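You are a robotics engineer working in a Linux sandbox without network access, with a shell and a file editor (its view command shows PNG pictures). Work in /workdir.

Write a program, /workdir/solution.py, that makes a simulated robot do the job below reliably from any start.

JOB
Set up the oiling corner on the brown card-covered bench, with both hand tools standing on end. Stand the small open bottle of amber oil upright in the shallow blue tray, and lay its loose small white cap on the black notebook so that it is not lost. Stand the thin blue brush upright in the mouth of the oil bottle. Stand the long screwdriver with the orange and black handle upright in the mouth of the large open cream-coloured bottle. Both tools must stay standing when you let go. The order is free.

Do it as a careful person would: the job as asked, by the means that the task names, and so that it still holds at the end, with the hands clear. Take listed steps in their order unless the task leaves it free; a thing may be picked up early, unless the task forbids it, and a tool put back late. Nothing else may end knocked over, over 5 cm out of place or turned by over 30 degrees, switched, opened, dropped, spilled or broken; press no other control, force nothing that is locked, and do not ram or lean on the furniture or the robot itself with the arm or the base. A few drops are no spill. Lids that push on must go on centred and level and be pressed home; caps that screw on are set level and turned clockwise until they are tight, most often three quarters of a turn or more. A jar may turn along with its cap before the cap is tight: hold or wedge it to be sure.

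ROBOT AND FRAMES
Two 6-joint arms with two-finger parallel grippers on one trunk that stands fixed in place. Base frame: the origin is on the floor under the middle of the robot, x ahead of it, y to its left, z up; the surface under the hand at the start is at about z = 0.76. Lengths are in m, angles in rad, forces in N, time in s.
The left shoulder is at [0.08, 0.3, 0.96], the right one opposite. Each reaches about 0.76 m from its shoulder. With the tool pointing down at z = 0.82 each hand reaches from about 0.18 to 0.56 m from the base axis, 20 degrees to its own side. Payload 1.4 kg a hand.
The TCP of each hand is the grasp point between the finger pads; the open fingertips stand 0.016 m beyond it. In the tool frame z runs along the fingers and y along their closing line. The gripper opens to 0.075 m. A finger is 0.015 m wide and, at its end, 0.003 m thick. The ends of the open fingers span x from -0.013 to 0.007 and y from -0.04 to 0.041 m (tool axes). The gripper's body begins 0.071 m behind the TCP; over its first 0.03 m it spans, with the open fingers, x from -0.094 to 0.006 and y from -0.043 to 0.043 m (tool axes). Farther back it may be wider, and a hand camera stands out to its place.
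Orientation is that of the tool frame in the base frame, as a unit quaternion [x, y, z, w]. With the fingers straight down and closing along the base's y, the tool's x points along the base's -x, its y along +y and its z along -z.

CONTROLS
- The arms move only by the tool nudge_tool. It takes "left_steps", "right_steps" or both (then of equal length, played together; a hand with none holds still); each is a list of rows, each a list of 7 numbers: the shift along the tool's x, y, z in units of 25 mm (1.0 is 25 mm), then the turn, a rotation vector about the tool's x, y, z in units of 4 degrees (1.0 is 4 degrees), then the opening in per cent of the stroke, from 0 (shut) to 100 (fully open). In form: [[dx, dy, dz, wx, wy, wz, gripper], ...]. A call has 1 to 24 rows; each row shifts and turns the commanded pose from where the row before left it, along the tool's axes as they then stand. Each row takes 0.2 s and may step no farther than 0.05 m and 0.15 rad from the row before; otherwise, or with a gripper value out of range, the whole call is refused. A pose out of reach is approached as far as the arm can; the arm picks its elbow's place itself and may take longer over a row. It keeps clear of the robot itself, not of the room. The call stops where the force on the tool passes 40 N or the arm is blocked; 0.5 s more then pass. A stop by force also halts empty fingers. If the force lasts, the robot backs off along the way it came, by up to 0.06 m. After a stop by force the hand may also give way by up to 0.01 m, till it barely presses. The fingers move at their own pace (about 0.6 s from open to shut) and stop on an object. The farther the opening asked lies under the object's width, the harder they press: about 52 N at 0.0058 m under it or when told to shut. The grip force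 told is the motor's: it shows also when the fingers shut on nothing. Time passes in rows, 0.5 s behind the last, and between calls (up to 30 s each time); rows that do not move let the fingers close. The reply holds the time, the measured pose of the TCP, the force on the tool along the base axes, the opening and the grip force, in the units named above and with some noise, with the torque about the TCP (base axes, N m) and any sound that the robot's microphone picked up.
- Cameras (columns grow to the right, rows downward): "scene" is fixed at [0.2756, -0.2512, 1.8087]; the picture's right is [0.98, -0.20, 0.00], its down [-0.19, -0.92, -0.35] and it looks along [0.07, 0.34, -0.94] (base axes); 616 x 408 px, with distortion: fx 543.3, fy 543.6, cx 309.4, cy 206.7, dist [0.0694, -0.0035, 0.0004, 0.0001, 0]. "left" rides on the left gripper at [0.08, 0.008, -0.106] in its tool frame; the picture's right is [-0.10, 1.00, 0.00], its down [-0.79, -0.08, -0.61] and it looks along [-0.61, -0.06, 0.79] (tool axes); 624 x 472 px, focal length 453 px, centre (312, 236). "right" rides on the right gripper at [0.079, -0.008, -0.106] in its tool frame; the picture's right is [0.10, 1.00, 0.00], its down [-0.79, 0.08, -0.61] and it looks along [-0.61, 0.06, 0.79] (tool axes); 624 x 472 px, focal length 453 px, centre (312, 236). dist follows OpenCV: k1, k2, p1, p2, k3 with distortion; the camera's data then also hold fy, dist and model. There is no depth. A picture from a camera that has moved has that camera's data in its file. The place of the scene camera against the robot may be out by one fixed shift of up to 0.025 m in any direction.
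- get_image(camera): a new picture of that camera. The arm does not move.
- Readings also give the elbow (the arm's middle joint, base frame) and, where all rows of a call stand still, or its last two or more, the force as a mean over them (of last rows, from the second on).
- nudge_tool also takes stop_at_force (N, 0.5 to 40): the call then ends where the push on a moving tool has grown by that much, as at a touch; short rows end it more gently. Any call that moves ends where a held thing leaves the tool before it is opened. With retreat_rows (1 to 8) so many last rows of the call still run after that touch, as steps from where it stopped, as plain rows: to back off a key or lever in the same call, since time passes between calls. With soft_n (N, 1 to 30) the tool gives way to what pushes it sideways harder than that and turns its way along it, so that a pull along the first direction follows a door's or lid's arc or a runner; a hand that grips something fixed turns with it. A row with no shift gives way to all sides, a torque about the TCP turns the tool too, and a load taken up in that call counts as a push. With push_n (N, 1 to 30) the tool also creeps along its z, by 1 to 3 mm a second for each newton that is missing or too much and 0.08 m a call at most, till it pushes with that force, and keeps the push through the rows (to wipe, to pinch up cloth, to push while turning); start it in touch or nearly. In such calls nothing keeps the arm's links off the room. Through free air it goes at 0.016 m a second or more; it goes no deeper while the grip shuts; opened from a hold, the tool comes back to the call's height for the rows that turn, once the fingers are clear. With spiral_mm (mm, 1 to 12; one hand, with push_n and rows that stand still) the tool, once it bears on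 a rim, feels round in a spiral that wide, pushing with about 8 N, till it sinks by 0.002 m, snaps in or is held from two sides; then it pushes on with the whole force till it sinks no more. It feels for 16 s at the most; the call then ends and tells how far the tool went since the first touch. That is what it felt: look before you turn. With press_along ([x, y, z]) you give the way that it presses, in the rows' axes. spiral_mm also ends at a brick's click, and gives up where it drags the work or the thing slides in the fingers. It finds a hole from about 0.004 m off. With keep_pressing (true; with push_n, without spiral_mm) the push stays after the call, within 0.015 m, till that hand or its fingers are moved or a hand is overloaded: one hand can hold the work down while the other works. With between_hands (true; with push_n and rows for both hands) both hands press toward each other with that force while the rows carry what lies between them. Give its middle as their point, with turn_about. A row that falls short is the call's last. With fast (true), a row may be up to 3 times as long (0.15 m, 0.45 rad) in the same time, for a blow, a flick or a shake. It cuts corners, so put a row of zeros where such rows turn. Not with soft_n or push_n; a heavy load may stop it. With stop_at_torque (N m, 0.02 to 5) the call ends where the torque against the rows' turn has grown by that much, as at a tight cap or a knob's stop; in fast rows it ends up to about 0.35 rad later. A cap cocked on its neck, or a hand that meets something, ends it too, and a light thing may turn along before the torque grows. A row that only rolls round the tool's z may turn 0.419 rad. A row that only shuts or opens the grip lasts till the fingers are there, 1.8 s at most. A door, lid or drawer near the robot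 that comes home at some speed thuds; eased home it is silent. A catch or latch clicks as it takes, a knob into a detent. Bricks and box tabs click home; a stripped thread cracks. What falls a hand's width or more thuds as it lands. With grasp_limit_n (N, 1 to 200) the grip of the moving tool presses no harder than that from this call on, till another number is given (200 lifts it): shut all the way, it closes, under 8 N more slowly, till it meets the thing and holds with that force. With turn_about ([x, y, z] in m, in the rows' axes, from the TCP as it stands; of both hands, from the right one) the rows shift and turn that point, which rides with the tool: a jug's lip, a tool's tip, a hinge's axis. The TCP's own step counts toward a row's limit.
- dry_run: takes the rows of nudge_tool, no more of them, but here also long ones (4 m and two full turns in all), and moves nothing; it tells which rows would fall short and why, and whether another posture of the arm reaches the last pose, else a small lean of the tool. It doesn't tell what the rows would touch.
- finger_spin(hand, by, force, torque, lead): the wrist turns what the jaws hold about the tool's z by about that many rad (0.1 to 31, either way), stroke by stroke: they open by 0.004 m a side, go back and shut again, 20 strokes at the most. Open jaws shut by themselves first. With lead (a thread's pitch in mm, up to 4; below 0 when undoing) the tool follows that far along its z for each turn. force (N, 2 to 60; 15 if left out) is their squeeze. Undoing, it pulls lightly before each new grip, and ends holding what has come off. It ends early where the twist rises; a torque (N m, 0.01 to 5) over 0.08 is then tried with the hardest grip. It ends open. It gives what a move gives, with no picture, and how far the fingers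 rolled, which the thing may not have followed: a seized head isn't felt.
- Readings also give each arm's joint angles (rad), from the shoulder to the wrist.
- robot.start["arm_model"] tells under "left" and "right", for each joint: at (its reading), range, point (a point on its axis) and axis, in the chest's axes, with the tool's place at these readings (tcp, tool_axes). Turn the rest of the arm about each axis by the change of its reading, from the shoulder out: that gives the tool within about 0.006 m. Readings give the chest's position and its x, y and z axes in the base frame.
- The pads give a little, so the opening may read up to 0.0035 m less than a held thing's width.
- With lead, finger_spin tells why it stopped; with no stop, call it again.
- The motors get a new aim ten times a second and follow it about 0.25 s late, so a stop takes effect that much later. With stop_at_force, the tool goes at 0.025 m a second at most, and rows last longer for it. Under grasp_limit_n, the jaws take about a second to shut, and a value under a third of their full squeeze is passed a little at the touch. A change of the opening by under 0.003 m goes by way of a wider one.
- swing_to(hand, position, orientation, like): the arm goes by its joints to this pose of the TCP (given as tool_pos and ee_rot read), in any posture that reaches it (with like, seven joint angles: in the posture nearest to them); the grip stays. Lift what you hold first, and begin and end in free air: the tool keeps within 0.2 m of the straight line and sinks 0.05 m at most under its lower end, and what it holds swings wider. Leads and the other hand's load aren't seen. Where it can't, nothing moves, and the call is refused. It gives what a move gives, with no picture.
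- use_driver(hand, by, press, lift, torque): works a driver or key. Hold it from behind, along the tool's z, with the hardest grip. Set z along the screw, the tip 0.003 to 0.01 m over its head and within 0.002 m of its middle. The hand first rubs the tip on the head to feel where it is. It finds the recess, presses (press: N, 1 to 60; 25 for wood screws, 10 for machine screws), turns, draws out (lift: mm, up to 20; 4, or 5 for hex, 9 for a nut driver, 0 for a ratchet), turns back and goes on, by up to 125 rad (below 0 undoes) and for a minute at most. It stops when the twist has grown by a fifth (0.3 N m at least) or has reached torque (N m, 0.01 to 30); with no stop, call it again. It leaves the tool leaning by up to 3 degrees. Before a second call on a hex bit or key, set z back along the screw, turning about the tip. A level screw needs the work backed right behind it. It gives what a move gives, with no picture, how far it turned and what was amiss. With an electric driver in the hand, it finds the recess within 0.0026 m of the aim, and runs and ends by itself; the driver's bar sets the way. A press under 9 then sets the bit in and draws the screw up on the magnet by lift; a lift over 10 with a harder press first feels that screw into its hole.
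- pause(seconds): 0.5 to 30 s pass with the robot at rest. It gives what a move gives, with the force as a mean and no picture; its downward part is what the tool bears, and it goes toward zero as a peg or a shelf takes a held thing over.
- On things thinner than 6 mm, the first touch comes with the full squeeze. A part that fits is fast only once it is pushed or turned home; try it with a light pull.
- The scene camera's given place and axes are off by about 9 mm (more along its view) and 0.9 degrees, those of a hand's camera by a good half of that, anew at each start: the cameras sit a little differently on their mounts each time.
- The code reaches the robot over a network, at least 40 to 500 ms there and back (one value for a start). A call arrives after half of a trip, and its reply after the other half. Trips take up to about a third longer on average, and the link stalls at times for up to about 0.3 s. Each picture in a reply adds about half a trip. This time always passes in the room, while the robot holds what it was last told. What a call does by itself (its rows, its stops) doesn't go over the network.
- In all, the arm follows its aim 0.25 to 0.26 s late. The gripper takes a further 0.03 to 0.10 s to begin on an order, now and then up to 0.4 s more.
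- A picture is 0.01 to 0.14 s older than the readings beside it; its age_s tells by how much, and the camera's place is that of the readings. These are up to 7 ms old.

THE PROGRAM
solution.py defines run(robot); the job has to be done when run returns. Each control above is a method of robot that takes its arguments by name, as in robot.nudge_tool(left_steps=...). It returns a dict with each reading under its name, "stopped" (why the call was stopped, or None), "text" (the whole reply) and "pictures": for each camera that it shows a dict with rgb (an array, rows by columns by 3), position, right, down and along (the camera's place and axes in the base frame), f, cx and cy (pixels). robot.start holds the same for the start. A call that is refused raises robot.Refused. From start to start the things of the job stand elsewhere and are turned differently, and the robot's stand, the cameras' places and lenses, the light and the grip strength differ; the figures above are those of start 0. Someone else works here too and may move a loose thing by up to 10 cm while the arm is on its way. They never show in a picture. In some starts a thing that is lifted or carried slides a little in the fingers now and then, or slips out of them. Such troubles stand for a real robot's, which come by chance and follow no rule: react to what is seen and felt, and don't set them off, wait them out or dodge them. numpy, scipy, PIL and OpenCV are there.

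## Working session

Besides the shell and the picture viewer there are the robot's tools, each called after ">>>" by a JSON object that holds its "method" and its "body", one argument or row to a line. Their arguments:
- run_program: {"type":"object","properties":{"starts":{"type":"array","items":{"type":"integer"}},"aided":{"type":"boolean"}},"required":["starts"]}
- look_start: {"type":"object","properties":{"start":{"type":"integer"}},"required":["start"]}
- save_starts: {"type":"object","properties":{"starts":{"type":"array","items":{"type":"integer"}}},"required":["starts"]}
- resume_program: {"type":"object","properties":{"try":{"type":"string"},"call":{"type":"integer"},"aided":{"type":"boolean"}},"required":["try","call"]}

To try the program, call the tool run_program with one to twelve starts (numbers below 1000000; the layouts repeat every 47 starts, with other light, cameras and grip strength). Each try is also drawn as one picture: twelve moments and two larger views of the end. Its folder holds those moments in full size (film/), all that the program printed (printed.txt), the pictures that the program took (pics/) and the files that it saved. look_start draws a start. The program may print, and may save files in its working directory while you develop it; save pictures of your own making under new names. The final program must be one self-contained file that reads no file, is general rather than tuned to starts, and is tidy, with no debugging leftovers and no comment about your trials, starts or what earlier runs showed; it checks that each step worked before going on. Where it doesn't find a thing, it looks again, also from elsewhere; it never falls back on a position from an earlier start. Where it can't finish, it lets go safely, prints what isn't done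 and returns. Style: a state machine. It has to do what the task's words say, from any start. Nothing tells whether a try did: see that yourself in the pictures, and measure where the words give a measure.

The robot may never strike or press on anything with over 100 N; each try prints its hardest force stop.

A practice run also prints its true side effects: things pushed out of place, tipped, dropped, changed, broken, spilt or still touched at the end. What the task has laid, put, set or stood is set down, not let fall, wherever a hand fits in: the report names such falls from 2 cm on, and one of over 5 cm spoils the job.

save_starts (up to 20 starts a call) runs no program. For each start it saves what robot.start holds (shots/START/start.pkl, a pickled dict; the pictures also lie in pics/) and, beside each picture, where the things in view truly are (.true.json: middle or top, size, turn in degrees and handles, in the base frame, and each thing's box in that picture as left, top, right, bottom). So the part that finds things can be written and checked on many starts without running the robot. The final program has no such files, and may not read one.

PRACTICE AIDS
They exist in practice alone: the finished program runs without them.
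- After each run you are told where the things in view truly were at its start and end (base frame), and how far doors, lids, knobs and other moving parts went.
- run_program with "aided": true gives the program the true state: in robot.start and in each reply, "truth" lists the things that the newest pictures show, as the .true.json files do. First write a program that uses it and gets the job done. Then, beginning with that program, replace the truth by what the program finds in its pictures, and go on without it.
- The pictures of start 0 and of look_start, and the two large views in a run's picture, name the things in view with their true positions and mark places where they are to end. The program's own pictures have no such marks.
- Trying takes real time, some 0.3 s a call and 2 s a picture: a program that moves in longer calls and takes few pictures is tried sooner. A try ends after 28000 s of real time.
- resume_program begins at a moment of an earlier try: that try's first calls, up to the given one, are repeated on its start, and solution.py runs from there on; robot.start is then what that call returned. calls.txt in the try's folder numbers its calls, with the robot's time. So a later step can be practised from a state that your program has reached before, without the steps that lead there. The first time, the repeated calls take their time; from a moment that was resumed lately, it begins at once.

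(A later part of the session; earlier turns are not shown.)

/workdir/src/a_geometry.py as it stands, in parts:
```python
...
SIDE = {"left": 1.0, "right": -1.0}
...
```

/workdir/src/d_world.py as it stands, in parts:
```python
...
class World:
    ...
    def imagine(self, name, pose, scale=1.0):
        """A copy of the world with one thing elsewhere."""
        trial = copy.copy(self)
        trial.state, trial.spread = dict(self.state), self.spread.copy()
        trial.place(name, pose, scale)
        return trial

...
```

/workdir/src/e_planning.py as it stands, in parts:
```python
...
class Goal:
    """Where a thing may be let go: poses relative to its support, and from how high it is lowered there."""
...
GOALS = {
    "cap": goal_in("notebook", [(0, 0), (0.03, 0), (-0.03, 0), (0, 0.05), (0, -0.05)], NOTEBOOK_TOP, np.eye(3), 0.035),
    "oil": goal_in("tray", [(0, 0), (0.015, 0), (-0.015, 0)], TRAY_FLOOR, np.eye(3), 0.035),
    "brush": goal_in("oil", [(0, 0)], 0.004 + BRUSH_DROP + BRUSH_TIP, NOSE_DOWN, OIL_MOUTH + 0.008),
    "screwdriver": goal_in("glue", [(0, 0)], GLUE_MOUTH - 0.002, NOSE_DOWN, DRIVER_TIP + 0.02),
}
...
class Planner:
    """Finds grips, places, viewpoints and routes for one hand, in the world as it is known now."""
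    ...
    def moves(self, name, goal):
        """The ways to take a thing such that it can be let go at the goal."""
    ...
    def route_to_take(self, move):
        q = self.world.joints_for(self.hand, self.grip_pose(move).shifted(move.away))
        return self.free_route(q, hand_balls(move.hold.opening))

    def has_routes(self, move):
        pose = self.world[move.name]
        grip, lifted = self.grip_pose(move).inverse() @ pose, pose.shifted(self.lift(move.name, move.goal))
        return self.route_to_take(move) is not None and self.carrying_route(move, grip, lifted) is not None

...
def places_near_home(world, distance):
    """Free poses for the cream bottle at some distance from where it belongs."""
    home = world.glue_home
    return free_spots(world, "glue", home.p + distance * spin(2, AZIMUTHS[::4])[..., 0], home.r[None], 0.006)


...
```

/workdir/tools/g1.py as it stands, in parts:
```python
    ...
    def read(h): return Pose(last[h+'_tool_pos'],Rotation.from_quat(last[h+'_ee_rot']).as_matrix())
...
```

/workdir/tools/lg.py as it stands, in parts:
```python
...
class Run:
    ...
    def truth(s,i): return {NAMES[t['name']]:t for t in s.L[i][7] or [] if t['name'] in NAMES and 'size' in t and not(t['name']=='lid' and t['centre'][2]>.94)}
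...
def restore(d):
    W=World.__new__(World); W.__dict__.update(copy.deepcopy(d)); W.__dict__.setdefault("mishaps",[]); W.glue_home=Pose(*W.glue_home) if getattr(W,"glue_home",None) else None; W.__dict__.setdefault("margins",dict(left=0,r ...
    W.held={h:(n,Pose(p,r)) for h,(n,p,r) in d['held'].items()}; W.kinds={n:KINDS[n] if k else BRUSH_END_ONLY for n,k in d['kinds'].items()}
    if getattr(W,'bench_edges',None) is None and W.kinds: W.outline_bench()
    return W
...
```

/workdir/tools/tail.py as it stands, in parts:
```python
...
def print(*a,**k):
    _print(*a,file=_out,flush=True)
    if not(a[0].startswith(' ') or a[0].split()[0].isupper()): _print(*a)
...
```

>>> {"method": "run_program", "body": {
  "starts": [1034,1037,1041,1044,1053,1057,1059,1061,1065,1070,1071,1072],
  "aided": true
}}

```text
start 1034: the program ran to its end; ended at 441 s after 207 calls; force stops 0; side effects: none; picture: runs/029_start1034/film.png
truly, at the start (base frame, m): small oil bottle middle [0.551, -0.172, 0.809], turned -110.0 degrees; bobbin tray middle [0.42, 0.01, 0.769], turned 90.0 degrees; small lint brush middle [0.319, -0.022, 0.767], turned 71.0 degrees; cross screwdriver middle [0.25, -0.02, 0.777], turned 90.0 degrees; large glue bottle middle [0.458, -0.124, 0.846], turned 98.0 degrees; lid middle [0.32, 0.06, 0.768], turned 90.0 degrees; tally book middle [0.267, 0.268, 0.768], turned -172.0 degrees; masking tape roll middle [0.382, -0.2, 0.782], turned 90.0 degrees; shoe upper middle [0.528, 0.211, 0.829], its own corners [[0.536, 0.293, 0.813], [0.472, 0.272, 0.814], [0.517, 0.112, 0.813], [0.594, 0.137, 0.811]], 100% lying open; shoe upper middle [0.527, 0.211, 0.826], its own corners [[0.536, 0.293, 0.811], [0.472, 0.272, 0.81],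 [0.517, 0.112, 0.81], [0.593, 0.137, 0.809]], 100% lying open; shoe upper middle [0.527, 0.211, 0.824], its own corners [[0.536, 0.293, 0.807], [0.472, 0.272, 0.808], [0.517, 0.112, 0.807], [0.593, 0.137, 0.807]], 100% lying open; shoe upper middle [0.527, 0.211, 0.821], its own corners [[0.536, 0.293, 0.805], [0.472, 0.272, 0.805], [0.517, 0.112, 0.804], [0.593, 0.137, 0.804]], 100% lying open; shoe upper middle [0.528, 0.211, 0.818], its own corners [[0.536, 0.293, 0.802], [0.472, 0.272, 0.802], [0.518, 0.112, 0.802], [0.593, 0.137, 0.802]], 100% lying open; shoe upper middle [0.528, 0.211, 0.816], its own corners [[0.536, 0.293, 0.8], [0.473, 0.272, 0.8], [0.518, 0.112, 0.8], [0.593, 0.137, 0.8]], 100% lying open; red basket middle [0.577, 0.196, 0.814], turned 108.0 degrees; black insole board pack middle [0.577, 0.196, 0.782], turned 108.0 degrees
truly, at the end (base frame, m): small oil bottle middle [0.419, 0.008, 0.814], turned -101.0 degrees; bobbin tray middle [0.42, 0.01, 0.769], turned 90.0 degrees; small lint brush middle [0.419, 0.006, 0.825], turned 179.0 degrees; cross screwdriver middle [0.456, -0.121, 0.93], turned -164.0 degrees; large glue bottle middle [0.459, -0.124, 0.846], turned 98.0 degrees; lid middle [0.264, 0.263, 0.781], turned 124.0 degrees; tally book middle [0.267, 0.268, 0.768], turned -172.0 degrees; masking tape roll middle [0.382, -0.2, 0.782], turned 90.0 degrees
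end t441 calls 207 cpu 62

start 1037: the program ran to its end; ended at 571 s after 295 calls; force stops 0; side effects: none; picture: runs/029_start1037/film.png
truly, at the start (base frame, m): small oil bottle middle [0.557, -0.318, 0.809], turned -153.0 degrees; bobbin tray middle [0.42, -0.09, 0.769], turned 90.0 degrees; small lint brush middle [0.314, -0.254, 0.764], turned -97.0 degrees; cross screwdriver middle [0.223, -0.11, 0.777], turned -89.0 degrees; large glue bottle middle [0.427, -0.203, 0.846], turned -2.0 degrees; lid middle [0.32, -0.04, 0.768], turned 90.0 degrees; tally book middle [0.3, 0.12, 0.768], turned 180.0 degrees; shoe upper middle [0.528, 0.111, 0.829], its own corners [[0.536, 0.193, 0.813], [0.472, 0.172, 0.814], [0.517, 0.012, 0.813], [0.594, 0.037, 0.811]], 100% lying open; shoe upper middle [0.527, 0.111, 0.826], its own corners [[0.536, 0.193, 0.811], [0.472, 0.172, 0.81], [0.517, 0.012, 0.81], [0.593, 0.037, 0.809]], 100% lying open; shoe upper middle [0.527, 0.111, 0.824], its own corners [[0.536, 0.193, 0.807], [0.472, 0.172, 0.808], [0.517, 0.012, 0.807], [0.593, 0.037, 0.807]], 100% lying open; shoe upper middle [0.527, 0.111, 0.821], its own corners [[0.536, 0.193, 0.805], [0.472, 0.172, 0.805], [0.517, 0.012, 0.804], [0.593, 0.037, 0.804]], 100% lying open; shoe upper middle [0.528, 0.111, 0.818], its own corners [[0.536, 0.193, 0.802], [0.472, 0.172, 0.802], [0.518, 0.012, 0.802], [0.593, 0.037, 0.802]], 100% lying open; shoe upper middle [0.528, 0.111, 0.816], its own corners [[0.536, 0.193, 0.8], [0.473, 0.172, 0.8], [0.518, 0.012, 0.8], [0.593, 0.037, 0.8]], 100% lying open; red basket middle [0.577, 0.096, 0.814], turned 108.0 degrees; black insole board pack middle [0.577, 0.096, 0.782], turned 108.0 degrees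; shoe upper middle [0.631, 0.098, 0.813], its own corners [[0.583, 0.159, 0.837], [0.642, 0.182, 0.818], [0.696, 0.025, 0.813], [0.622, -0.001, 0.825]], 100% lying open
truly, at the end (base frame, m): small oil bottle middle [0.421, -0.093, 0.814], turned -128.0 degrees; bobbin tray middle [0.42, -0.09, 0.769], turned 90.0 degrees; small lint brush middle [0.424, -0.091, 0.825], turned 179.0 degrees; cross screwdriver middle [0.427, -0.207, 0.93], turned -99.0 degrees; large glue bottle middle [0.427, -0.203, 0.846], turned -2.0 degrees; lid middle [0.299, 0.117, 0.781], turned 100.0 degrees; tally book middle [0.3, 0.12, 0.768], turned 180.0 degrees; masking tape roll middle [0.382, -0.3, 0.782], turned 90.0 degrees; lid middle [0.662, -0.373, 0.945], turned 90.0 degrees
reach: things have moved about the screwdriver
end t570 calls 295 cpu 71

start 1041: the program ran to its end; ended at 544 s after 266 calls; force stops 0; side effects: none; picture: runs/029_start1041/film.png
truly, at the start (base frame, m): small oil bottle middle [0.613, -0.141, 0.809], turned 113.0 degrees; bobbin tray middle [0.47, 0.01, 0.769], turned 90.0 degrees; small lint brush middle [0.405, -0.028, 0.766], turned -98.0 degrees; cross screwdriver middle [0.299, 0.007, 0.777], turned 103.0 degrees; large glue bottle middle [0.573, -0.231, 0.846], turned 0.0 degrees; lid middle [0.37, 0.06, 0.768], turned 90.0 degrees; tally book middle [0.299, 0.248, 0.768], turned 161.0 degrees; masking tape roll middle [0.432, -0.2, 0.782], turned 90.0 degrees; shoe upper middle [0.578, 0.211, 0.829], its own corners [[0.586, 0.293, 0.813], [0.522, 0.272, 0.814], [0.567, 0.112, 0.813], [0.644, 0.137, 0.811]], 100% lying open; shoe upper middle [0.577, 0.211, 0.826], its own corners [[0.586, 0.293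, 0.811], [0.522, 0.272, 0.81], [0.567, 0.112, 0.81], [0.643, 0.137, 0.809]], 100% lying open; shoe upper middle [0.577, 0.211, 0.824], its own corners [[0.586, 0.293, 0.807], [0.522, 0.272, 0.808], [0.567, 0.112, 0.807], [0.643, 0.137, 0.807]], 100% lying open; shoe upper middle [0.577, 0.211, 0.821], its own corners [[0.586, 0.293, 0.805], [0.522, 0.272, 0.805], [0.567, 0.112, 0.804], [0.643, 0.137, 0.804]], 100% lying open; shoe upper middle [0.578, 0.211, 0.818], its own corners [[0.586, 0.293, 0.802], [0.522, 0.272, 0.802], [0.568, 0.112, 0.802], [0.643, 0.137, 0.802]], 100% lying open; shoe upper middle [0.578, 0.211, 0.816], its own corners [[0.586, 0.293, 0.8], [0.523, 0.272, 0.8], [0.568, 0.112, 0.8], [0.643, 0.137, 0.8]], 100% lying open; red basket middle [0.627, 0.196, 0.814], turned 108.0 degrees; black insole board pack middle [0.627, 0.196, 0.782], turned 108.0 degrees
truly, at the end (base frame, m): small oil bottle middle [0.471, 0.01, 0.814], turned 128.0 degrees; bobbin tray middle [0.47, 0.01, 0.769], turned 90.0 degrees; small lint brush middle [0.474, 0.008, 0.825], turned 180.0 degrees; cross screwdriver middle [0.569, -0.231, 0.93], turned -122.0 degrees; large glue bottle middle [0.573, -0.231, 0.846], turned 0.0 degrees; lid middle [0.298, 0.235, 0.781], turned 87.0 degrees; tally book middle [0.299, 0.248, 0.768], turned 161.0 degrees
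end t543 calls 266 cpu 65

start 1044: the program ran to its end; ended at 442 s after 256 calls; force stops 0; side effects: none; picture: runs/029_start1044/film.png
truly, at the start (base frame, m): small oil bottle middle [0.607, -0.259, 0.809], turned -121.0 degrees; bobbin tray middle [0.47, -0.09, 0.769], turned 90.0 degrees; small lint brush middle [0.396, -0.221, 0.764], turned 161.0 degrees; cross screwdriver middle [0.286, -0.175, 0.775], turned 78.0 degrees; large glue bottle middle [0.508, -0.224, 0.846], turned 98.0 degrees; lid middle [0.37, -0.04, 0.768], turned 90.0 degrees; tally book middle [0.35, 0.12, 0.768], turned 180.0 degrees; masking tape roll middle [0.432, -0.3, 0.782], turned 90.0 degrees; strap snippet middle [0.378, -0.112, 0.762], its own corners [[0.386, -0.121, 0.762], [0.383, -0.102, 0.762], [0.369, -0.104, 0.762], [0.372, -0.123, 0.762]], 100% lying open; shoe upper middle [0.578, 0.111, 0.829], its own corners [[0.586, 0.193, 0.813], [0.522, 0.172, 0.814], [0.567, 0.012, 0.813], [0.644, 0.037, 0.811]], 100% lying open; shoe upper middle [0.578, 0.111, 0.816], its own corners [[0.586, 0.193, 0.8], [0.523, 0.172, 0.8], [0.568, 0.012, 0.8], [0.643, 0.037, 0.8]], 100% lying open; small tape roll middle [0.675, -0.317, 0.766], turned 90.0 degrees; red basket middle [0.627, 0.096, 0.814], turned 108.0 degrees; strap snippet middle [0.692, -0.256, 0.761], its own corners [[0.694, -0.267, 0.761], [0.699, -0.249, 0.762], [0.69, -0.244, 0.762], [0.685, -0.263, 0.761]], 100% lying open; water bottle middle [0.712, -0.373, 0.855], turned 90.0 degrees; shoe upper middle [0.682, -0.139, 0.783], its own corners [[0.761, -0.164, 0.762], [0.754, -0.098, 0.762], [0.588, -0.109, 0.763], [0.596, -0.188, 0.763]], 95% lying open
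truly, at the end (base frame, m): small oil bottle middle [0.476, -0.085, 0.814], turned -116.0 degrees; bobbin tray middle [0.47, -0.09, 0.769], turned 90.0 degrees; small lint brush middle [0.477, -0.086, 0.824], turned 179.0 degrees; cross screwdriver middle [0.505, -0.223, 0.928], turned 132.0 degrees; large glue bottle middle [0.508, -0.224, 0.846], turned 98.0 degrees; lid middle [0.349, 0.124, 0.781], turned 109.0 degrees; tally book middle [0.35, 0.12, 0.768], turned -180.0 degrees; masking tape roll middle [0.432, -0.3, 0.782], turned 90.0 degrees
end t442 calls 256 cpu 61

start 1053: the program ran to its end; ended at 465 s after 253 calls; force stops 0; side effects: none; picture: runs/029_start1053/film.png
truly, at the start (base frame, m): small oil bottle middle [0.546, -0.244, 0.809], turned -155.0 degrees; bobbin tray middle [0.42, -0.09, 0.769], turned 90.0 degrees; small lint brush middle [0.305, -0.129, 0.766], turned 73.0 degrees; cross screwdriver middle [0.243, -0.147, 0.775], turned 86.0 degrees; large glue bottle middle [0.458, -0.224, 0.846], turned 98.0 degrees; lid middle [0.32, -0.04, 0.768], turned 90.0 degrees; tally book middle [0.3, 0.12, 0.768], turned 180.0 degrees; masking tape roll middle [0.382, -0.3, 0.782], turned 90.0 degrees; strap snippet middle [0.328, -0.112, 0.762], its own corners [[0.336, -0.121, 0.762], [0.333, -0.102, 0.762], [0.319, -0.104, 0.762], [0.322, -0.123, 0.762]], 100% lying open; shoe upper middle [0.528, 0.111, 0.829], its own corners [[0.536, 0.193, 0.813], [0.472, 0.172, 0.814], [0.517, 0.012, 0.813], [0.594, 0.037, 0.811]], 100% lying open; shoe upper middle [0.527, 0.111, 0.826], its own corners [[0.536, 0.193, 0.811], [0.472, 0.172, 0.81], [0.517, 0.012, 0.81], [0.593, 0.037, 0.809]], 100% lying open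; shoe upper middle [0.527, 0.111, 0.824], its own corners [[0.536, 0.193, 0.807], [0.472, 0.172, 0.808], [0.517, 0.012, 0.807], [0.593, 0.037, 0.807]], 100% lying open; shoe upper middle [0.527, 0.111, 0.821], its own corners [[0.536, 0.193, 0.805], [0.472, 0.172, 0.805], [0.517, 0.012, 0.804], [0.593, 0.037, 0.804]], 100% lying open; shoe upper middle [0.528, 0.111, 0.818], its own corners [[0.536, 0.193, 0.802], [0.472, 0.172, 0.802], [0.518, 0.012, 0.802], [0.593, 0.037, 0.802]], 100% lying open; shoe upper middle [0.528, 0.111, 0.816], its own corners [[0.536, 0.193, 0.8], [0.473, 0.172, 0.8], [0.518, 0.012, 0.8], [0.593, 0.037, 0.8]], 100% lying open; red basket middle [0.577, 0.096, 0.814], turned 108.0 degrees
truly, at the end (base frame, m): small oil bottle middle [0.417, -0.089, 0.814], turned -142.0 degrees; bobbin tray middle [0.42, -0.09, 0.769], turned 90.0 degrees; small lint brush middle [0.419, -0.09, 0.825], turned 180.0 degrees; cross screwdriver middle [0.426, -0.208, 0.93], turned 2.0 degrees; large glue bottle middle [0.427, -0.209, 0.846], turned 98.0 degrees; lid middle [0.297, 0.116, 0.781], turned 94.0 degrees; tally book middle [0.3, 0.12, 0.768], turned -180.0 degrees; masking tape roll middle [0.382, -0.3, 0.782], turned 90.0 degrees; lid middle [0.662, -0.373, 0.945], turned 90.0 degrees
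end t465 calls 253 cpu 65

start 1057: the program ran to its end; ended at 550 s after 263 calls; force stops 0; side effects: none; picture: runs/029_start1057/film.png
truly, at the start (base frame, m): small oil bottle middle [0.559, -0.294, 0.809], turned -35.0 degrees; bobbin tray middle [0.47, -0.04, 0.769], turned 90.0 degrees; small lint brush middle [0.41, -0.055, 0.766], turned 86.0 degrees; cross screwdriver middle [0.286, -0.095, 0.776], turned 107.0 degrees; large glue bottle middle [0.468, -0.159, 0.846], turned 180.0 degrees; lid middle [0.37, 0.01, 0.768], turned 90.0 degrees; tally book middle [0.332, 0.189, 0.768], turned -5.0 degrees; shoe upper middle [0.578, 0.161, 0.829], its own corners [[0.586, 0.243, 0.813], [0.522, 0.222, 0.814], [0.567, 0.062, 0.813], [0.644, 0.087, 0.811]], 100% lying open; shoe upper middle [0.577, 0.161, 0.826], its own corners [[0.586, 0.243, 0.811], [0.522, 0.222, 0.81], [0.567, 0.062, 0.81], [0.643, 0.087, 0.809]], 100% lying open; shoe upper middle [0.577, 0.161, 0.824], its own corners [[0.586, 0.243, 0.807], [0.522, 0.222, 0.808], [0.567, 0.062, 0.807], [0.643, 0.087, 0.807]], 100% lying open; shoe upper middle [0.577, 0.161, 0.821], its own corners [[0.586, 0.243, 0.805], [0.522, 0.222, 0.805], [0.567, 0.062, 0.804], [0.643, 0.087, 0.804]], 100% lying open; shoe upper middle [0.578, 0.161, 0.818], its own corners [[0.586, 0.243, 0.802], [0.522, 0.222, 0.802], [0.568, 0.062, 0.802], [0.643, 0.087, 0.802]], 100% lying open; shoe upper middle [0.578, 0.161, 0.816], its own corners [[0.586, 0.243, 0.8], [0.523, 0.222, 0.8], [0.568, 0.062, 0.8], [0.643, 0.087, 0.8]], 100% lying open; red basket middle [0.627, 0.146, 0.814], turned 108.0 degrees; black insole board pack middle [0.627, 0.146, 0.782], turned 108.0 degrees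; shoe upper middle [0.681, 0.148, 0.813], its own corners [[0.633, 0.209, 0.837], [0.692, 0.232, 0.818], [0.746, 0.075, 0.813], [0.672, 0.049, 0.825]], 100% lying open
truly, at the end (base frame, m): small oil bottle middle [0.469, -0.051, 0.814], turned -16.0 degrees; bobbin tray middle [0.47, -0.04, 0.769], turned 90.0 degrees; small lint brush middle [0.472, -0.054, 0.825], turned -117.0 degrees; cross screwdriver middle [0.492, -0.176, 0.93], turned 100.0 degrees; large glue bottle middle [0.492, -0.178, 0.846], turned -180.0 degrees; lid middle [0.336, 0.185, 0.781], turned 101.0 degrees; tally book middle [0.332, 0.189, 0.768], turned -5.0 degrees; masking tape roll middle [0.432, -0.25, 0.782], turned 90.0 degrees
end t550 calls 263 cpu 108

start 1059: the program ran to its end; ended at 604 s after 307 calls; force stops 0; side effects: none; picture: runs/029_start1059/film.png
truly, at the start (base frame, m): small oil bottle middle [0.686, -0.194, 0.809], turned -125.0 degrees; bobbin tray middle [0.52, -0.04, 0.769], turned 90.0 degrees; small lint brush middle [0.449, -0.127, 0.765], turned -86.0 degrees; cross screwdriver middle [0.382, -0.169, 0.775], turned -98.0 degrees; large glue bottle middle [0.589, -0.225, 0.846], turned -6.0 degrees; lid middle [0.42, 0.01, 0.768], turned 90.0 degrees; tally book middle [0.4, 0.17, 0.768], turned 180.0 degrees; masking tape roll middle [0.482, -0.25, 0.782], turned 90.0 degrees; strap snippet middle [0.428, -0.062, 0.762], its own corners [[0.436, -0.071, 0.762], [0.433, -0.052, 0.762], [0.419, -0.054, 0.762], [0.422, -0.073, 0.762]], 100% lying open; shoe upper middle [0.628, 0.161, 0.829], its own corners [[0.636, 0.243, 0.813], [0.572, 0.222, 0.814], [0.617, 0.062, 0.813], [0.694, 0.087, 0.811]], 100%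 lying open; shoe upper middle [0.627, 0.161, 0.826], its own corners [[0.636, 0.243, 0.811], [0.572, 0.222, 0.81], [0.617, 0.062, 0.81], [0.693, 0.087, 0.809]], 100% lying open; shoe upper middle [0.627, 0.161, 0.824], its own corners [[0.636, 0.243, 0.807], [0.572, 0.222, 0.808], [0.617, 0.062, 0.807], [0.693, 0.087, 0.807]], 100% lying open; shoe upper middle [0.627, 0.161, 0.821], its own corners [[0.636, 0.243, 0.805], [0.572, 0.222, 0.805], [0.617, 0.062, 0.804], [0.693, 0.087, 0.804]], 100% lying open; shoe upper middle [0.628, 0.161, 0.818], its own corners [[0.636, 0.243, 0.802], [0.572, 0.222, 0.802], [0.618, 0.062, 0.802], [0.693, 0.087, 0.802]], 100% lying open; shoe upper middle [0.628, 0.161, 0.816], its own corners [[0.636, 0.243, 0.8], [0.573, 0.222, 0.8], [0.618, 0.062, 0.8], [0.693, 0.087, 0.8]], 100% lying open; red basket middle [0.677, 0.146, 0.814], turned 108.0 degrees
truly, at the end (base frame, m): small oil bottle middle [0.52, -0.037, 0.814], turned -125.0 degrees; bobbin tray middle [0.52, -0.04, 0.769], turned 90.0 degrees; small lint brush middle [0.522, -0.039, 0.825], turned 180.0 degrees; cross screwdriver middle [0.586, -0.27, 0.93], turned -106.0 degrees; large glue bottle middle [0.587, -0.267, 0.846], turned -10.0 degrees; lid middle [0.397, 0.168, 0.781], turned 115.0 degrees; tally book middle [0.4, 0.17, 0.768], turned 180.0 degrees; masking tape roll middle [0.482, -0.25, 0.782], turned 90.0 degrees
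end t603 calls 307 cpu 64

start 1061: the program ran to its end; ended at 379 s after 168 calls; force stops 0; side effects: none; picture: runs/029_start1061/film.png
truly, at the start (base frame, m): small oil bottle middle [0.704, -0.207, 0.809], turned -5.0 degrees; bobbin tray middle [0.52, -0.04, 0.769], turned 90.0 degrees; small lint brush middle [0.449, -0.181, 0.764], turned 1.0 degrees; cross screwdriver middle [0.347, -0.166, 0.775], turned 82.0 degrees; large glue bottle middle [0.609, -0.246, 0.846], turned -114.0 degrees; lid middle [0.42, 0.01, 0.768], turned 90.0 degrees; tally book middle [0.359, 0.181, 0.768], turned -166.0 degrees; masking tape roll middle [0.482, -0.25, 0.782], turned 90.0 degrees; strap snippet middle [0.428, -0.062, 0.762], its own corners [[0.436, -0.071, 0.762], [0.433, -0.052, 0.762], [0.419, -0.054, 0.762], [0.422, -0.073, 0.762]], 100% lying open; shoe upper middle [0.628, 0.161, 0.829], its own corners [[0.636, 0.243, 0.813], [0.572, 0.222, 0.814], [0.617, 0.062, 0.813], [0.694, 0.087, 0.811]], 100% lying open; shoe upper middle [0.627, 0.161, 0.826], its own corners [[0.636, 0.243, 0.811], [0.572, 0.222, 0.81], [0.617, 0.062, 0.81], [0.693, 0.087, 0.809]], 100% lying open; shoe upper middle [0.627, 0.161, 0.824], its own corners [[0.636, 0.243, 0.807], [0.572, 0.222, 0.808], [0.617, 0.062, 0.807], [0.693, 0.087, 0.807]], 100% lying open; shoe upper middle [0.627, 0.161, 0.821], its own corners [[0.636, 0.243, 0.805], [0.572, 0.222, 0.805], [0.617, 0.062, 0.804], [0.693, 0.087, 0.804]], 100% lying open; shoe upper middle [0.628, 0.161, 0.818], its own corners [[0.636, 0.243, 0.802], [0.572, 0.222, 0.802], [0.618, 0.062, 0.802], [0.693, 0.087, 0.802]], 100% lying open; shoe upper middle [0.628, 0.161, 0.816], its own corners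 [[0.636, 0.243, 0.8], [0.573, 0.222, 0.8], [0.618, 0.062, 0.8], [0.693, 0.087, 0.8]], 100% lying open; red basket middle [0.677, 0.146, 0.814], turned 108.0 degrees
truly, at the end (base frame, m): small oil bottle middle [0.704, -0.207, 0.809], turned -5.0 degrees; bobbin tray middle [0.52, -0.04, 0.769], turned 90.0 degrees; small lint brush middle [0.449, -0.181, 0.764], turned 1.0 degrees; cross screwdriver middle [0.606, -0.247, 0.93], turned -168.0 degrees; large glue bottle middle [0.609, -0.246, 0.846], turned -114.0 degrees; lid middle [0.361, 0.181, 0.781], turned 103.0 degrees; tally book middle [0.359, 0.181, 0.768], turned -166.0 degrees; masking tape roll middle [0.482, -0.25, 0.782], turned 90.0 degrees
plan: there is no room for standing the oil bottle in the tray
plan: there is no room for standing the oil bottle in the tray
plan: there is no room for standing the oil bottle in the tray
plan: there is no room for standing the oil bottle in the tray
plan: there is no room for standing the oil bottle in the tray
plan: there is no room for standing the oil bottle in the tray
Not done: standing the oil bottle in the tray
Not done: standing the brush in the oil bottle
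end t376 calls 168 cpu 99

start 1065: the program ran to its end; ended at 427 s after 232 calls; force stops 0; side effects: none; picture: runs/029_start1065/film.png
truly, at the start (base frame, m): small oil bottle middle [0.596, -0.3, 0.809], turned -128.0 degrees; bobbin tray middle [0.47, -0.04, 0.769], turned 90.0 degrees; small lint brush middle [0.324, -0.15, 0.764], turned -9.0 degrees; cross screwdriver middle [0.286, 0.004, 0.777], turned 109.0 degrees; large glue bottle middle [0.508, -0.174, 0.846], turned 98.0 degrees; lid middle [0.37, 0.01, 0.768], turned 90.0 degrees; tally book middle [0.288, 0.259, 0.768], turned -175.0 degrees; shoe upper middle [0.578, 0.161, 0.829], its own corners [[0.586, 0.243, 0.813], [0.522, 0.222, 0.814], [0.567, 0.062, 0.813], [0.644, 0.087, 0.811]], 100% lying open; shoe upper middle [0.577, 0.161, 0.826], its own corners [[0.586, 0.243, 0.811], [0.522, 0.222, 0.81], [0.567, 0.062, 0.81], [0.643, 0.087, 0.809]], 100% lying open; shoe upper middle [0.577, 0.161, 0.824], its own corners [[0.586, 0.243, 0.807], [0.522, 0.222, 0.808], [0.567, 0.062, 0.807], [0.643, 0.087, 0.807]], 100% lying open; shoe upper middle [0.577, 0.161, 0.821], its own corners [[0.586, 0.243, 0.805], [0.522, 0.222, 0.805], [0.567, 0.062, 0.804], [0.643, 0.087, 0.804]], 100% lying open; shoe upper middle [0.578, 0.161, 0.818], its own corners [[0.586, 0.243, 0.802], [0.522, 0.222, 0.802], [0.568, 0.062, 0.802], [0.643, 0.087, 0.802]], 100% lying open; shoe upper middle [0.578, 0.161, 0.816], its own corners [[0.586, 0.243, 0.8], [0.523, 0.222, 0.8], [0.568, 0.062, 0.8], [0.643, 0.087, 0.8]], 100% lying open; red basket middle [0.627, 0.146, 0.814], turned 108.0 degrees; black insole board pack middle [0.627, 0.146, 0.782], turned 108.0 degrees;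 shoe upper middle [0.681, 0.148, 0.813], its own corners [[0.633, 0.209, 0.837], [0.692, 0.232, 0.818], [0.746, 0.075, 0.813], [0.672, 0.049, 0.825]], 100% lying open
truly, at the end (base frame, m): small oil bottle middle [0.469, -0.043, 0.814], turned -90.0 degrees; bobbin tray middle [0.47, -0.04, 0.769], turned 90.0 degrees; small lint brush middle [0.467, -0.046, 0.825], turned 179.0 degrees; cross screwdriver middle [0.506, -0.173, 0.93], turned 151.0 degrees; large glue bottle middle [0.509, -0.174, 0.846], turned 98.0 degrees; lid middle [0.288, 0.258, 0.781], turned 132.0 degrees; tally book middle [0.288, 0.259, 0.768], turned -175.0 degrees; masking tape roll middle [0.432, -0.25, 0.782], turned 90.0 degrees
end t427 calls 232 cpu 71

start 1070: the program ran to its end; ended at 459 s after 255 calls; force stops 0; side effects: none; picture: runs/029_start1070/film.png
truly, at the start (base frame, m): small oil bottle middle [0.646, -0.142, 0.809], turned 90.0 degrees; bobbin tray middle [0.47, 0.01, 0.769], turned 90.0 degrees; small lint brush middle [0.335, 0.033, 0.766], turned 92.0 degrees; cross screwdriver middle [0.265, -0.014, 0.777], turned 89.0 degrees; large glue bottle middle [0.549, -0.159, 0.846], turned 123.0 degrees; lid middle [0.37, 0.06, 0.768], turned 90.0 degrees; tally book middle [0.312, 0.284, 0.768], turned 155.0 degrees; masking tape roll middle [0.432, -0.2, 0.782], turned 90.0 degrees; shoe upper middle [0.578, 0.211, 0.829], its own corners [[0.586, 0.293, 0.813], [0.522, 0.272, 0.814], [0.567, 0.112, 0.813], [0.644, 0.137, 0.811]], 100% lying open; shoe upper middle [0.577, 0.211, 0.826], its own corners [[0.586, 0.293, 0.811], [0.522, 0.272, 0.81], [0.567, 0.112, 0.81], [0.643, 0.137, 0.809]], 100% lying open; shoe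 upper middle [0.577, 0.211, 0.824], its own corners [[0.586, 0.293, 0.807], [0.522, 0.272, 0.808], [0.567, 0.112, 0.807], [0.643, 0.137, 0.807]], 100% lying open; shoe upper middle [0.577, 0.211, 0.821], its own corners [[0.586, 0.293, 0.805], [0.522, 0.272, 0.805], [0.567, 0.112, 0.804], [0.643, 0.137, 0.804]], 100% lying open; shoe upper middle [0.578, 0.211, 0.818], its own corners [[0.586, 0.293, 0.802], [0.522, 0.272, 0.802], [0.568, 0.112, 0.802], [0.643, 0.137, 0.802]], 100% lying open; shoe upper middle [0.578, 0.211, 0.816], its own corners [[0.586, 0.293, 0.8], [0.523, 0.272, 0.8], [0.568, 0.112, 0.8], [0.643, 0.137, 0.8]], 100% lying open; red basket middle [0.627, 0.196, 0.814], turned 108.0 degrees; black insole board pack middle [0.627, 0.196, 0.782], turned 108.0 degrees
truly, at the end (base frame, m): small oil bottle middle [0.473, 0.009, 0.814], turned 109.0 degrees; bobbin tray middle [0.47, 0.01, 0.769], turned 90.0 degrees; small lint brush middle [0.476, 0.008, 0.825], turned -118.0 degrees; cross screwdriver middle [0.509, -0.159, 0.93], turned -65.0 degrees; large glue bottle middle [0.51, -0.16, 0.846], turned 122.0 degrees; lid middle [0.311, 0.284, 0.781], turned 135.0 degrees; tally book middle [0.312, 0.284, 0.768], turned 155.0 degrees
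end t459 calls 255 cpu 64

start 1071: the program ran to its end; ended at 463 s after 243 calls; force stops 0; side effects: none; picture: runs/029_start1071/film.png
truly, at the start (base frame, m): small oil bottle middle [0.654, -0.197, 0.809], turned -5.0 degrees; bobbin tray middle [0.47, -0.04, 0.769], turned 90.0 degrees; small lint brush middle [0.388, -0.154, 0.764], turned -41.0 degrees; cross screwdriver middle [0.292, -0.056, 0.777], turned -80.0 degrees; large glue bottle middle [0.545, -0.193, 0.846], turned -4.0 degrees; lid middle [0.37, 0.01, 0.768], turned 90.0 degrees; tally book middle [0.311, 0.189, 0.768], turned -169.0 degrees; masking tape roll middle [0.432, -0.25, 0.782], turned 90.0 degrees; shoe upper middle [0.578, 0.161, 0.829], its own corners [[0.586, 0.243, 0.813], [0.522, 0.222, 0.814], [0.567, 0.062, 0.813], [0.644, 0.087, 0.811]], 100% lying open; shoe upper middle [0.577, 0.161, 0.826], its own corners [[0.586, 0.243, 0.811], [0.522, 0.222, 0.81], [0.567, 0.062, 0.81], [0.643, 0.087, 0.809]], 100% lying open; shoe upper middle [0.577, 0.161, 0.824], its own corners [[0.586, 0.243, 0.807], [0.522, 0.222, 0.808], [0.567, 0.062, 0.807], [0.643, 0.087, 0.807]], 100% lying open; shoe upper middle [0.577, 0.161, 0.821], its own corners [[0.586, 0.243, 0.805], [0.522, 0.222, 0.805], [0.567, 0.062, 0.804], [0.643, 0.087, 0.804]], 100% lying open; shoe upper middle [0.578, 0.161, 0.818], its own corners [[0.586, 0.243, 0.802], [0.522, 0.222, 0.802], [0.568, 0.062, 0.802], [0.643, 0.087, 0.802]], 100% lying open; shoe upper middle [0.578, 0.161, 0.816], its own corners [[0.586, 0.243, 0.8], [0.523, 0.222, 0.8], [0.568, 0.062, 0.8], [0.643, 0.087, 0.8]], 100% lying open; strap snippet middle [0.378, -0.062, 0.762], its own corners [[0.386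, -0.071, 0.762], [0.383, -0.052, 0.762], [0.369, -0.054, 0.762], [0.372, -0.073, 0.762]], 100% lying open; red basket middle [0.627, 0.146, 0.814], turned 108.0 degrees
truly, at the end (base frame, m): small oil bottle middle [0.471, -0.037, 0.814], turned 3.0 degrees; bobbin tray middle [0.47, -0.04, 0.769], turned 90.0 degrees; small lint brush middle [0.473, -0.038, 0.825], turned -179.0 degrees; cross screwdriver middle [0.525, -0.221, 0.93], turned 92.0 degrees; large glue bottle middle [0.526, -0.224, 0.846], turned -2.0 degrees; lid middle [0.314, 0.189, 0.781], turned 122.0 degrees; tally book middle [0.311, 0.189, 0.768], turned -169.0 degrees; masking tape roll middle [0.432, -0.25, 0.782], turned 90.0 degrees
end t463 calls 243 cpu 63

start 1072: the program ran to its end; ended at 504 s after 230 calls; force stops 0; side effects: none; picture: runs/029_start1072/film.png
truly, at the start (base frame, m): small oil bottle middle [0.626, -0.245, 0.809], turned -72.0 degrees; bobbin tray middle [0.47, -0.09, 0.769], turned 90.0 degrees; small lint brush middle [0.384, -0.184, 0.765], turned 78.0 degrees; cross screwdriver middle [0.308, -0.21, 0.775], turned -106.0 degrees; large glue bottle middle [0.488, -0.196, 0.846], turned -4.0 degrees; lid middle [0.37, -0.04, 0.768], turned 90.0 degrees; tally book middle [0.283, 0.099, 0.768], turned 1.0 degrees; masking tape roll middle [0.432, -0.3, 0.782], turned 90.0 degrees; strap snippet middle [0.378, -0.112, 0.762], its own corners [[0.386, -0.121, 0.762], [0.383, -0.102, 0.762], [0.369, -0.104, 0.762], [0.372, -0.123, 0.762]], 100% lying open; shoe upper middle [0.578, 0.111, 0.829], its own corners [[0.586, 0.193, 0.813], [0.522, 0.172, 0.814], [0.567, 0.012, 0.813], [0.644, 0.037, 0.811]], 100% lying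 open; shoe upper middle [0.577, 0.111, 0.826], its own corners [[0.586, 0.193, 0.811], [0.522, 0.172, 0.81], [0.567, 0.012, 0.81], [0.643, 0.037, 0.809]], 100% lying open; shoe upper middle [0.577, 0.111, 0.824], its own corners [[0.586, 0.193, 0.807], [0.522, 0.172, 0.808], [0.567, 0.012, 0.807], [0.643, 0.037, 0.807]], 100% lying open; shoe upper middle [0.577, 0.111, 0.821], its own corners [[0.586, 0.193, 0.805], [0.522, 0.172, 0.805], [0.567, 0.012, 0.804], [0.643, 0.037, 0.804]], 100% lying open; shoe upper middle [0.578, 0.111, 0.818], its own corners [[0.586, 0.193, 0.802], [0.522, 0.172, 0.802], [0.568, 0.012, 0.802], [0.643, 0.037, 0.802]], 100% lying open; shoe upper middle [0.578, 0.111, 0.816], its own corners [[0.586, 0.193, 0.8], [0.523, 0.172, 0.8], [0.568, 0.012, 0.8], [0.643, 0.037, 0.8]], 100% lying open; small tape roll middle [0.675, -0.317, 0.766], turned 90.0 degrees
truly, at the end (base frame, m): small oil bottle middle [0.466, -0.09, 0.814], turned -112.0 degrees; bobbin tray middle [0.47, -0.09, 0.769], turned 90.0 degrees; small lint brush middle [0.467, -0.093, 0.825], turned 179.0 degrees; cross screwdriver middle [0.486, -0.199, 0.93], turned -100.0 degrees; large glue bottle middle [0.488, -0.196, 0.846], turned -4.0 degrees; lid middle [0.285, 0.099, 0.781], turned 105.0 degrees; tally book middle [0.283, 0.099, 0.768], turned 1.0 degrees; masking tape roll middle [0.432, -0.3, 0.782], turned 90.0 degrees
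carry: the right arm stopped: stopped in row 7 (right hand): the held thing left the tool; the commanded pose is now the measured one
end t503 calls 230 cpu 60
```

```bash
cd /workdir && cat tools/lg.py | cut -c1-260 | head -30; grep -v "settle" runs/029_start1061/dev.txt | cut -c1-150 | sed -n 1,62p
```

```text
exec(open('/workdir/tools/dev.py').read())
class Run:
    def __init__(s,d):
        s.d='/workdir/runs/'+d if glob.glob('/workdir/runs/'+d) else sorted(glob.glob('/workdir/runs/'+d+'*'))[-1]; s.log=pickle.load(open(s.d+'/log.pkl','rb')); s.L=[e for e in s.log if e[0]=='look']; s.M=[e for e in s.log if e[0]=='move']; s.S=[e for e in s.
        s.pics=sorted(f for f in glob.glob(s.d+'/pics/*.png') if not f.split('/')[-1].startswith('000'))
    def pic(s,i): return dict(s.L[i][4],rgb=cv2.imread(s.pics[i])[...,::-1])
    def world(s,i,after=False): return restore(s.L[i][6 if after else 5])
    def truth(s,i): return {NAMES[t['name']]:t for t in s.L[i][7] or [] if t['name'] in NAMES and 'size' in t and not(t['name']=='lid' and t['centre'][2]>.94)}
    def redo(s,i):
        W=s.world(i); seen=W.observe(s.L[i][2],s.pic(i),s.L[i][3]).measured; return W,seen
    def view(s,i):
        W=s.world(i,True); v=View(s.pic(i),Pose(*s.L[i][9])); v.judge_tones(W.cards.get(s.L[i][2])); return W,v
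    def show(s,i,z=1): W,v=s.view(i); return label(overlay(v,{n:W[n] for n in W.kinds},z),'L%d'%i)
    def crop(s,i,n,size=260,span=None,lines=True): W,v=s.view(i); return label(crop(v,{n:W[n] for n in W.kinds},n,size,span,lines=lines),'L%d'%i)
def restore(d):
    W=World.__new__(World); W.__dict__.update(copy.deepcopy(d)); W.__dict__.setdefault("mishaps",[]); W.glue_home=Pose(*W.glue_home) if getattr(W,"glue_home",None) else None; W.__dict__.setdefault("margins",dict(left=0,right=0)); W.__dict__.setdefault("taken_f
    W.held={h:(n,Pose(p,r)) for h,(n,p,r) in d['held'].items()}; W.kinds={n:KINDS[n] if k else BRUSH_END_ONLY for n,k in d['kinds'].items()}
    if getattr(W,'bench_edges',None) is None and W.kinds: W.outline_bench()
    return W
def rep(W,seen): return ' '.join('%s%s%.2f/%.1f'%(n[:3],'!' if m else '+' if n in seen else '-',sc,sh) for n,(sc,sh,m) in W.report.items() if sh>.2)
def save(ims,name,cols=5): cv2.imwrite(f'/workdir/viz/{name}.png',grid(ims,cols))
SURVEY None c4 t9 cpu0  
   L0 c5 s tra!0.93/0.0 bas!0.62/0.0 not!0.95/0.0 glu!0.76/0.0 oil!0.64/0.0 cap!0.90/0.0 scr!0.73/0.0 bru!0.75/0.0 tap!1.00/0.0 sho!0.84/0.0
   L1 c6 s tra+0.98/1.0 not+0.96/1.0 glu+0.78/1.0 oil+0.66/1.0 cap+0.91/1.0 scr+0.77/1.0 bru+0.80/1.0
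   L2 c8 l tra+0.96/1.0 bru+0.55/0.6
   L3 c10 l glu+0.84/1.0 oil+0.79/0.7
   L4 c12 l tra+0.78/0.3 scr+0.92/0.7 bru+0.99/1.0
   L5 c14 l glu+0.75/0.4 oil+0.84/1.0
   L6 c16 l scr+0.71/1.0 bru+0.99/0.8
   L7 c20 r tra+1.00/0.9 cap+0.79/1.0
   L8 c22 r glu+0.72/0.9 oil+0.83/1.0
   L9 c25 r scr+0.88/0.5 bru+0.97/1.0
   L10 c27 r tra-0.56/0.2 glu+0.91/1.0 oil+0.77/1.0
   L11 c29 r not~0.56/0.2 scr+0.69/1.0 bru+1.00/0.6
CHOOSE None c29 t77 cpu17  
   L12 c32 s tra+0.98/1.0 not+0.96/1.0 glu+0.78/1.0 oil+0.66/1.0 cap+0.90/1.0 scr-0.52/1.0 bru+0.79/1.0
FIND cap c32 t84 cpu18  
PLAN cap c32 t84 cpu18  
REACH cap c32 t84 cpu21 left cap m1.78 w28 tilt29 
   L13 c35 s tra+0.98/1.0 not+0.97/0.7 glu+0.78/1.0 oil+0.64/1.0 scr-0.50/1.0 bru+0.79/1.0
   L14 c36 l tra+0.93/0.8 glu-0.57/0.3 cap+0.75/1.0 scr+0.71/1.0 bru+0.99/0.5
   L15 c39 l tra+0.91/0.7 glu-0.44/0.2 cap+0.74/1.0 scr+0.63/0.6 bru+0.74/0.4
GRASP cap c42 t104 cpu23  
   L16 c46 l tra+0.92/0.7 scr+0.69/1.0 bru+0.65/0.3
CARRY cap c46 t110 cpu24 width 0.0267 
   L17 c49 l tra+0.74/0.4 not-0.59/0.2 scr+0.81/0.5 bru+0.99/0.6
ALIGN cap c49 t117 cpu26 width 0.0267 
   L18 c50 s tra+0.98/1.0 not+0.99/0.7 glu+0.78/1.0 oil+0.65/1.0 scr+0.76/1.0 bru+0.79/1.0
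LOWER cap c51 t119 cpu26  
LET_GO cap c54 t123 cpu26 width 0.0267 
CHOOSE cap c56 t127 cpu26  
   L19 c58 s tra+0.98/1.0 not+0.96/1.0 glu+0.78/1.0 oil+0.66/1.0 cap+0.98/1.0 scr+0.79/1.0 bru+0.79/1.0
FIND cap c58 t130 cpu26  
CHOOSE cap c58 t130 cpu26  
   L20 c59 s tra+0.98/1.0 not+0.96/1.0 glu+0.78/1.0 oil+0.66/1.0 cap+0.99/1.0 scr+0.78/1.0 bru+0.79/1.0
FIND oil c59 t130 cpu27  
PLAN oil c59 t130 cpu27  
plan: there is no room for standing the oil bottle in the tray
RECOVER oil c59 t130 cpu34  
CHOOSE oil c59 t130 cpu34  
   L21 c60 s tra+0.98/1.0 not+0.96/1.0 glu+0.78/1.0 oil+0.66/1.0 cap+0.99/1.0 scr+0.79/1.0 bru+0.79/1.0
FIND oil c60 t130 cpu34  
PLAN oil c60 t130 cpu34  
plan: there is no room for standing the oil bottle in the tray
RECOVER oil c60 t130 cpu41  
CHOOSE oil c60 t130 cpu41  
   L22 c61 s tra+0.98/1.0 not+0.96/1.0 glu+0.78/1.0 oil+0.66/1.0 cap+0.99/1.0 scr+0.79/1.0 bru+0.79/1.0
FIND oil c61 t130 cpu41  
PLAN oil c61 t130 cpu41  
plan: there is no room for standing the oil bottle in the tray
RECOVER oil c61 t130 cpu47  
SURVEY oil c61 t130 cpu47  
   L23 c62 s tra+0.97/1.0 not+0.96/1.0 glu+0.78/1.0 oil+0.66/1.0 cap+0.99/1.0 scr+0.79/1.0 bru+0.79/1.0
   L24 c63 s tra+0.97/1.0 not+0.96/1.0 glu+0.78/1.0 oil+0.66/1.0 cap+0.99/1.0 scr+0.79/1.0 bru+0.80/1.0
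   L25 c66 l tra+0.99/1.0 bru+0.70/0.5
   L26 c68 l glu+0.82/0.5 oil+0.83/0.7
   L27 c70 l scr+0.84/0.7 bru+0.99/1.0
   L28 c72 l tra+0.73/0.3 glu+0.67/0.4 oil+0.85/1.0
   L29 c74 l scr+0.76/1.0 bru+0.99/1.0
   L30 c78 r tra+0.99/1.0 not+0.66/0.2
   L31 c80 r glu+0.79/0.9 oil+0.86/0.8
   L32 c83 r tra~0.52/0.2 scr+0.73/0.8 bru+0.98/1.0
   L33 c85 r glu~0.58/0.3 oil+0.81/0.9
```

```bash
cd /workdir/tools && export OMP_NUM_THREADS=1 OPENBLAS_NUM_THREADS=1 && cat > t_room.py <<'EOF'
exec(open('/workdir/tools/lg.py').read())
R=Run(sys.argv[1]); name=sys.argv[2]
S=[e for e in R.S if e[2]=='plan' and e[3]==name]
W=restore(S[int(sys.argv[3]) if len(sys.argv)>3 else 0][4]); W.glue_home=W.glue_home or W['glue']
print('margins',W.margins); T=R.truth(0)
for n in W.kinds: print(n,W[n].p.round(3),round(np.degrees(np.arctan2(W[n].r[1,0],W[n].r[0,0]))),T.get(n,{}).get('centre'),T.get(n,{}).get('yaw'))
def mv(W,n,goal):
    ms=sorted((m for h in SIDE for m in Planner(W,h).moves(n,goal)),key=lambda m:-m.merit)
    return len(ms),[(m.hand[0],round(m.merit,2),int(m.hold.width*1e3),Planner(W,m.hand).route_to_take(m) is not None,Planner(W,m.hand).has_routes(m)) for m in ms[:3]]
print('direct',mv(W,name,GOALS[name]))
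poses=places_near_home(W,0.037)
for k in range(len(poses.p)):
    print(((poses.p[k]-W['glue'].p)*1e3).round()[:2],'then',mv(W.imagine('glue',poses[k]),name,GOALS[name]),'first',mv(W,'glue',Goal(None,poses[k][None],.025)))
EOF
python t_room.py 029_start1061 oil 2>&1 | cut -c1-260
```

```text
margins {'left': np.float64(0.0), 'right': np.float64(0.0)}
tray [ 0.528 -0.036  0.761] -90 [0.52, -0.04, 0.769] 90.0
basket [0.684 0.149 0.761] -70 None None
notebook [0.364 0.184 0.762] 15 [0.359, 0.181, 0.768] -166.0
glue [ 0.618 -0.244  0.761] 75 [0.609, -0.246, 0.846] -114.0
oil [ 0.715 -0.204  0.76 ] 0 [0.704, -0.207, 0.809] -5.0
cap [0.365 0.184 0.775] 15 [0.42, 0.01, 0.768] 90.0
screwdriver [ 0.378 -0.213  0.774] 80 [0.347, -0.166, 0.775] 82.0
brush [ 0.444 -0.179  0.766] 2 [0.449, -0.181, 0.764] 1.0
tape [ 0.491 -0.248  0.763] 2 [0.482, -0.25, 0.782] 90.0
shoe [ 0.72  -0.085  0.761] 6 None None
direct (0, [])
[19. 32.] then (0, []) first (0, [])
[ 1. 37.] then (0, []) first (0, [])
[-18.  32.] then (2, [('r', np.float64(0.15), 22, True, True), ('r', np.float64(-0.19), 22, True, True)]) first (0, [])
[-32.  18.] then (6, [('r', np.float64(0.34), 22, True, True), ('r', np.float64(0.01), 22, True, True), ('r', np.float64(-0.19), 22, True, True)]) first (0, [])
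[-32. -19.] then (13, [('r', np.float64(0.91), 22, True, True), ('r', np.float64(0.87), 22, True, True), ('r', np.float64(0.86), 22, True, True)]) first (0, [])
[-18. -32.] then (16, [('r', np.float64(1.24), 22, True, True), ('r', np.float64(1.22), 22, True, True), ('r', np.float64(0.86), 22, True, True)]) first (0, [])
[  1. -37.] then (13, [('r', np.float64(1.24), 22, True, True), ('r', np.float64(1.22), 22, True, True), ('r', np.float64(0.86), 22, True, True)]) first (0, [])
[ 19. -32.] then (6, [('r', np.float64(0.86), 22, True, True), ('r', np.float64(0.34), 22, True, True), ('r', np.float64(0.23), 22, True, True)]) first (0, [])
[ 33. -19.] then (0, []) first (0, [])
```

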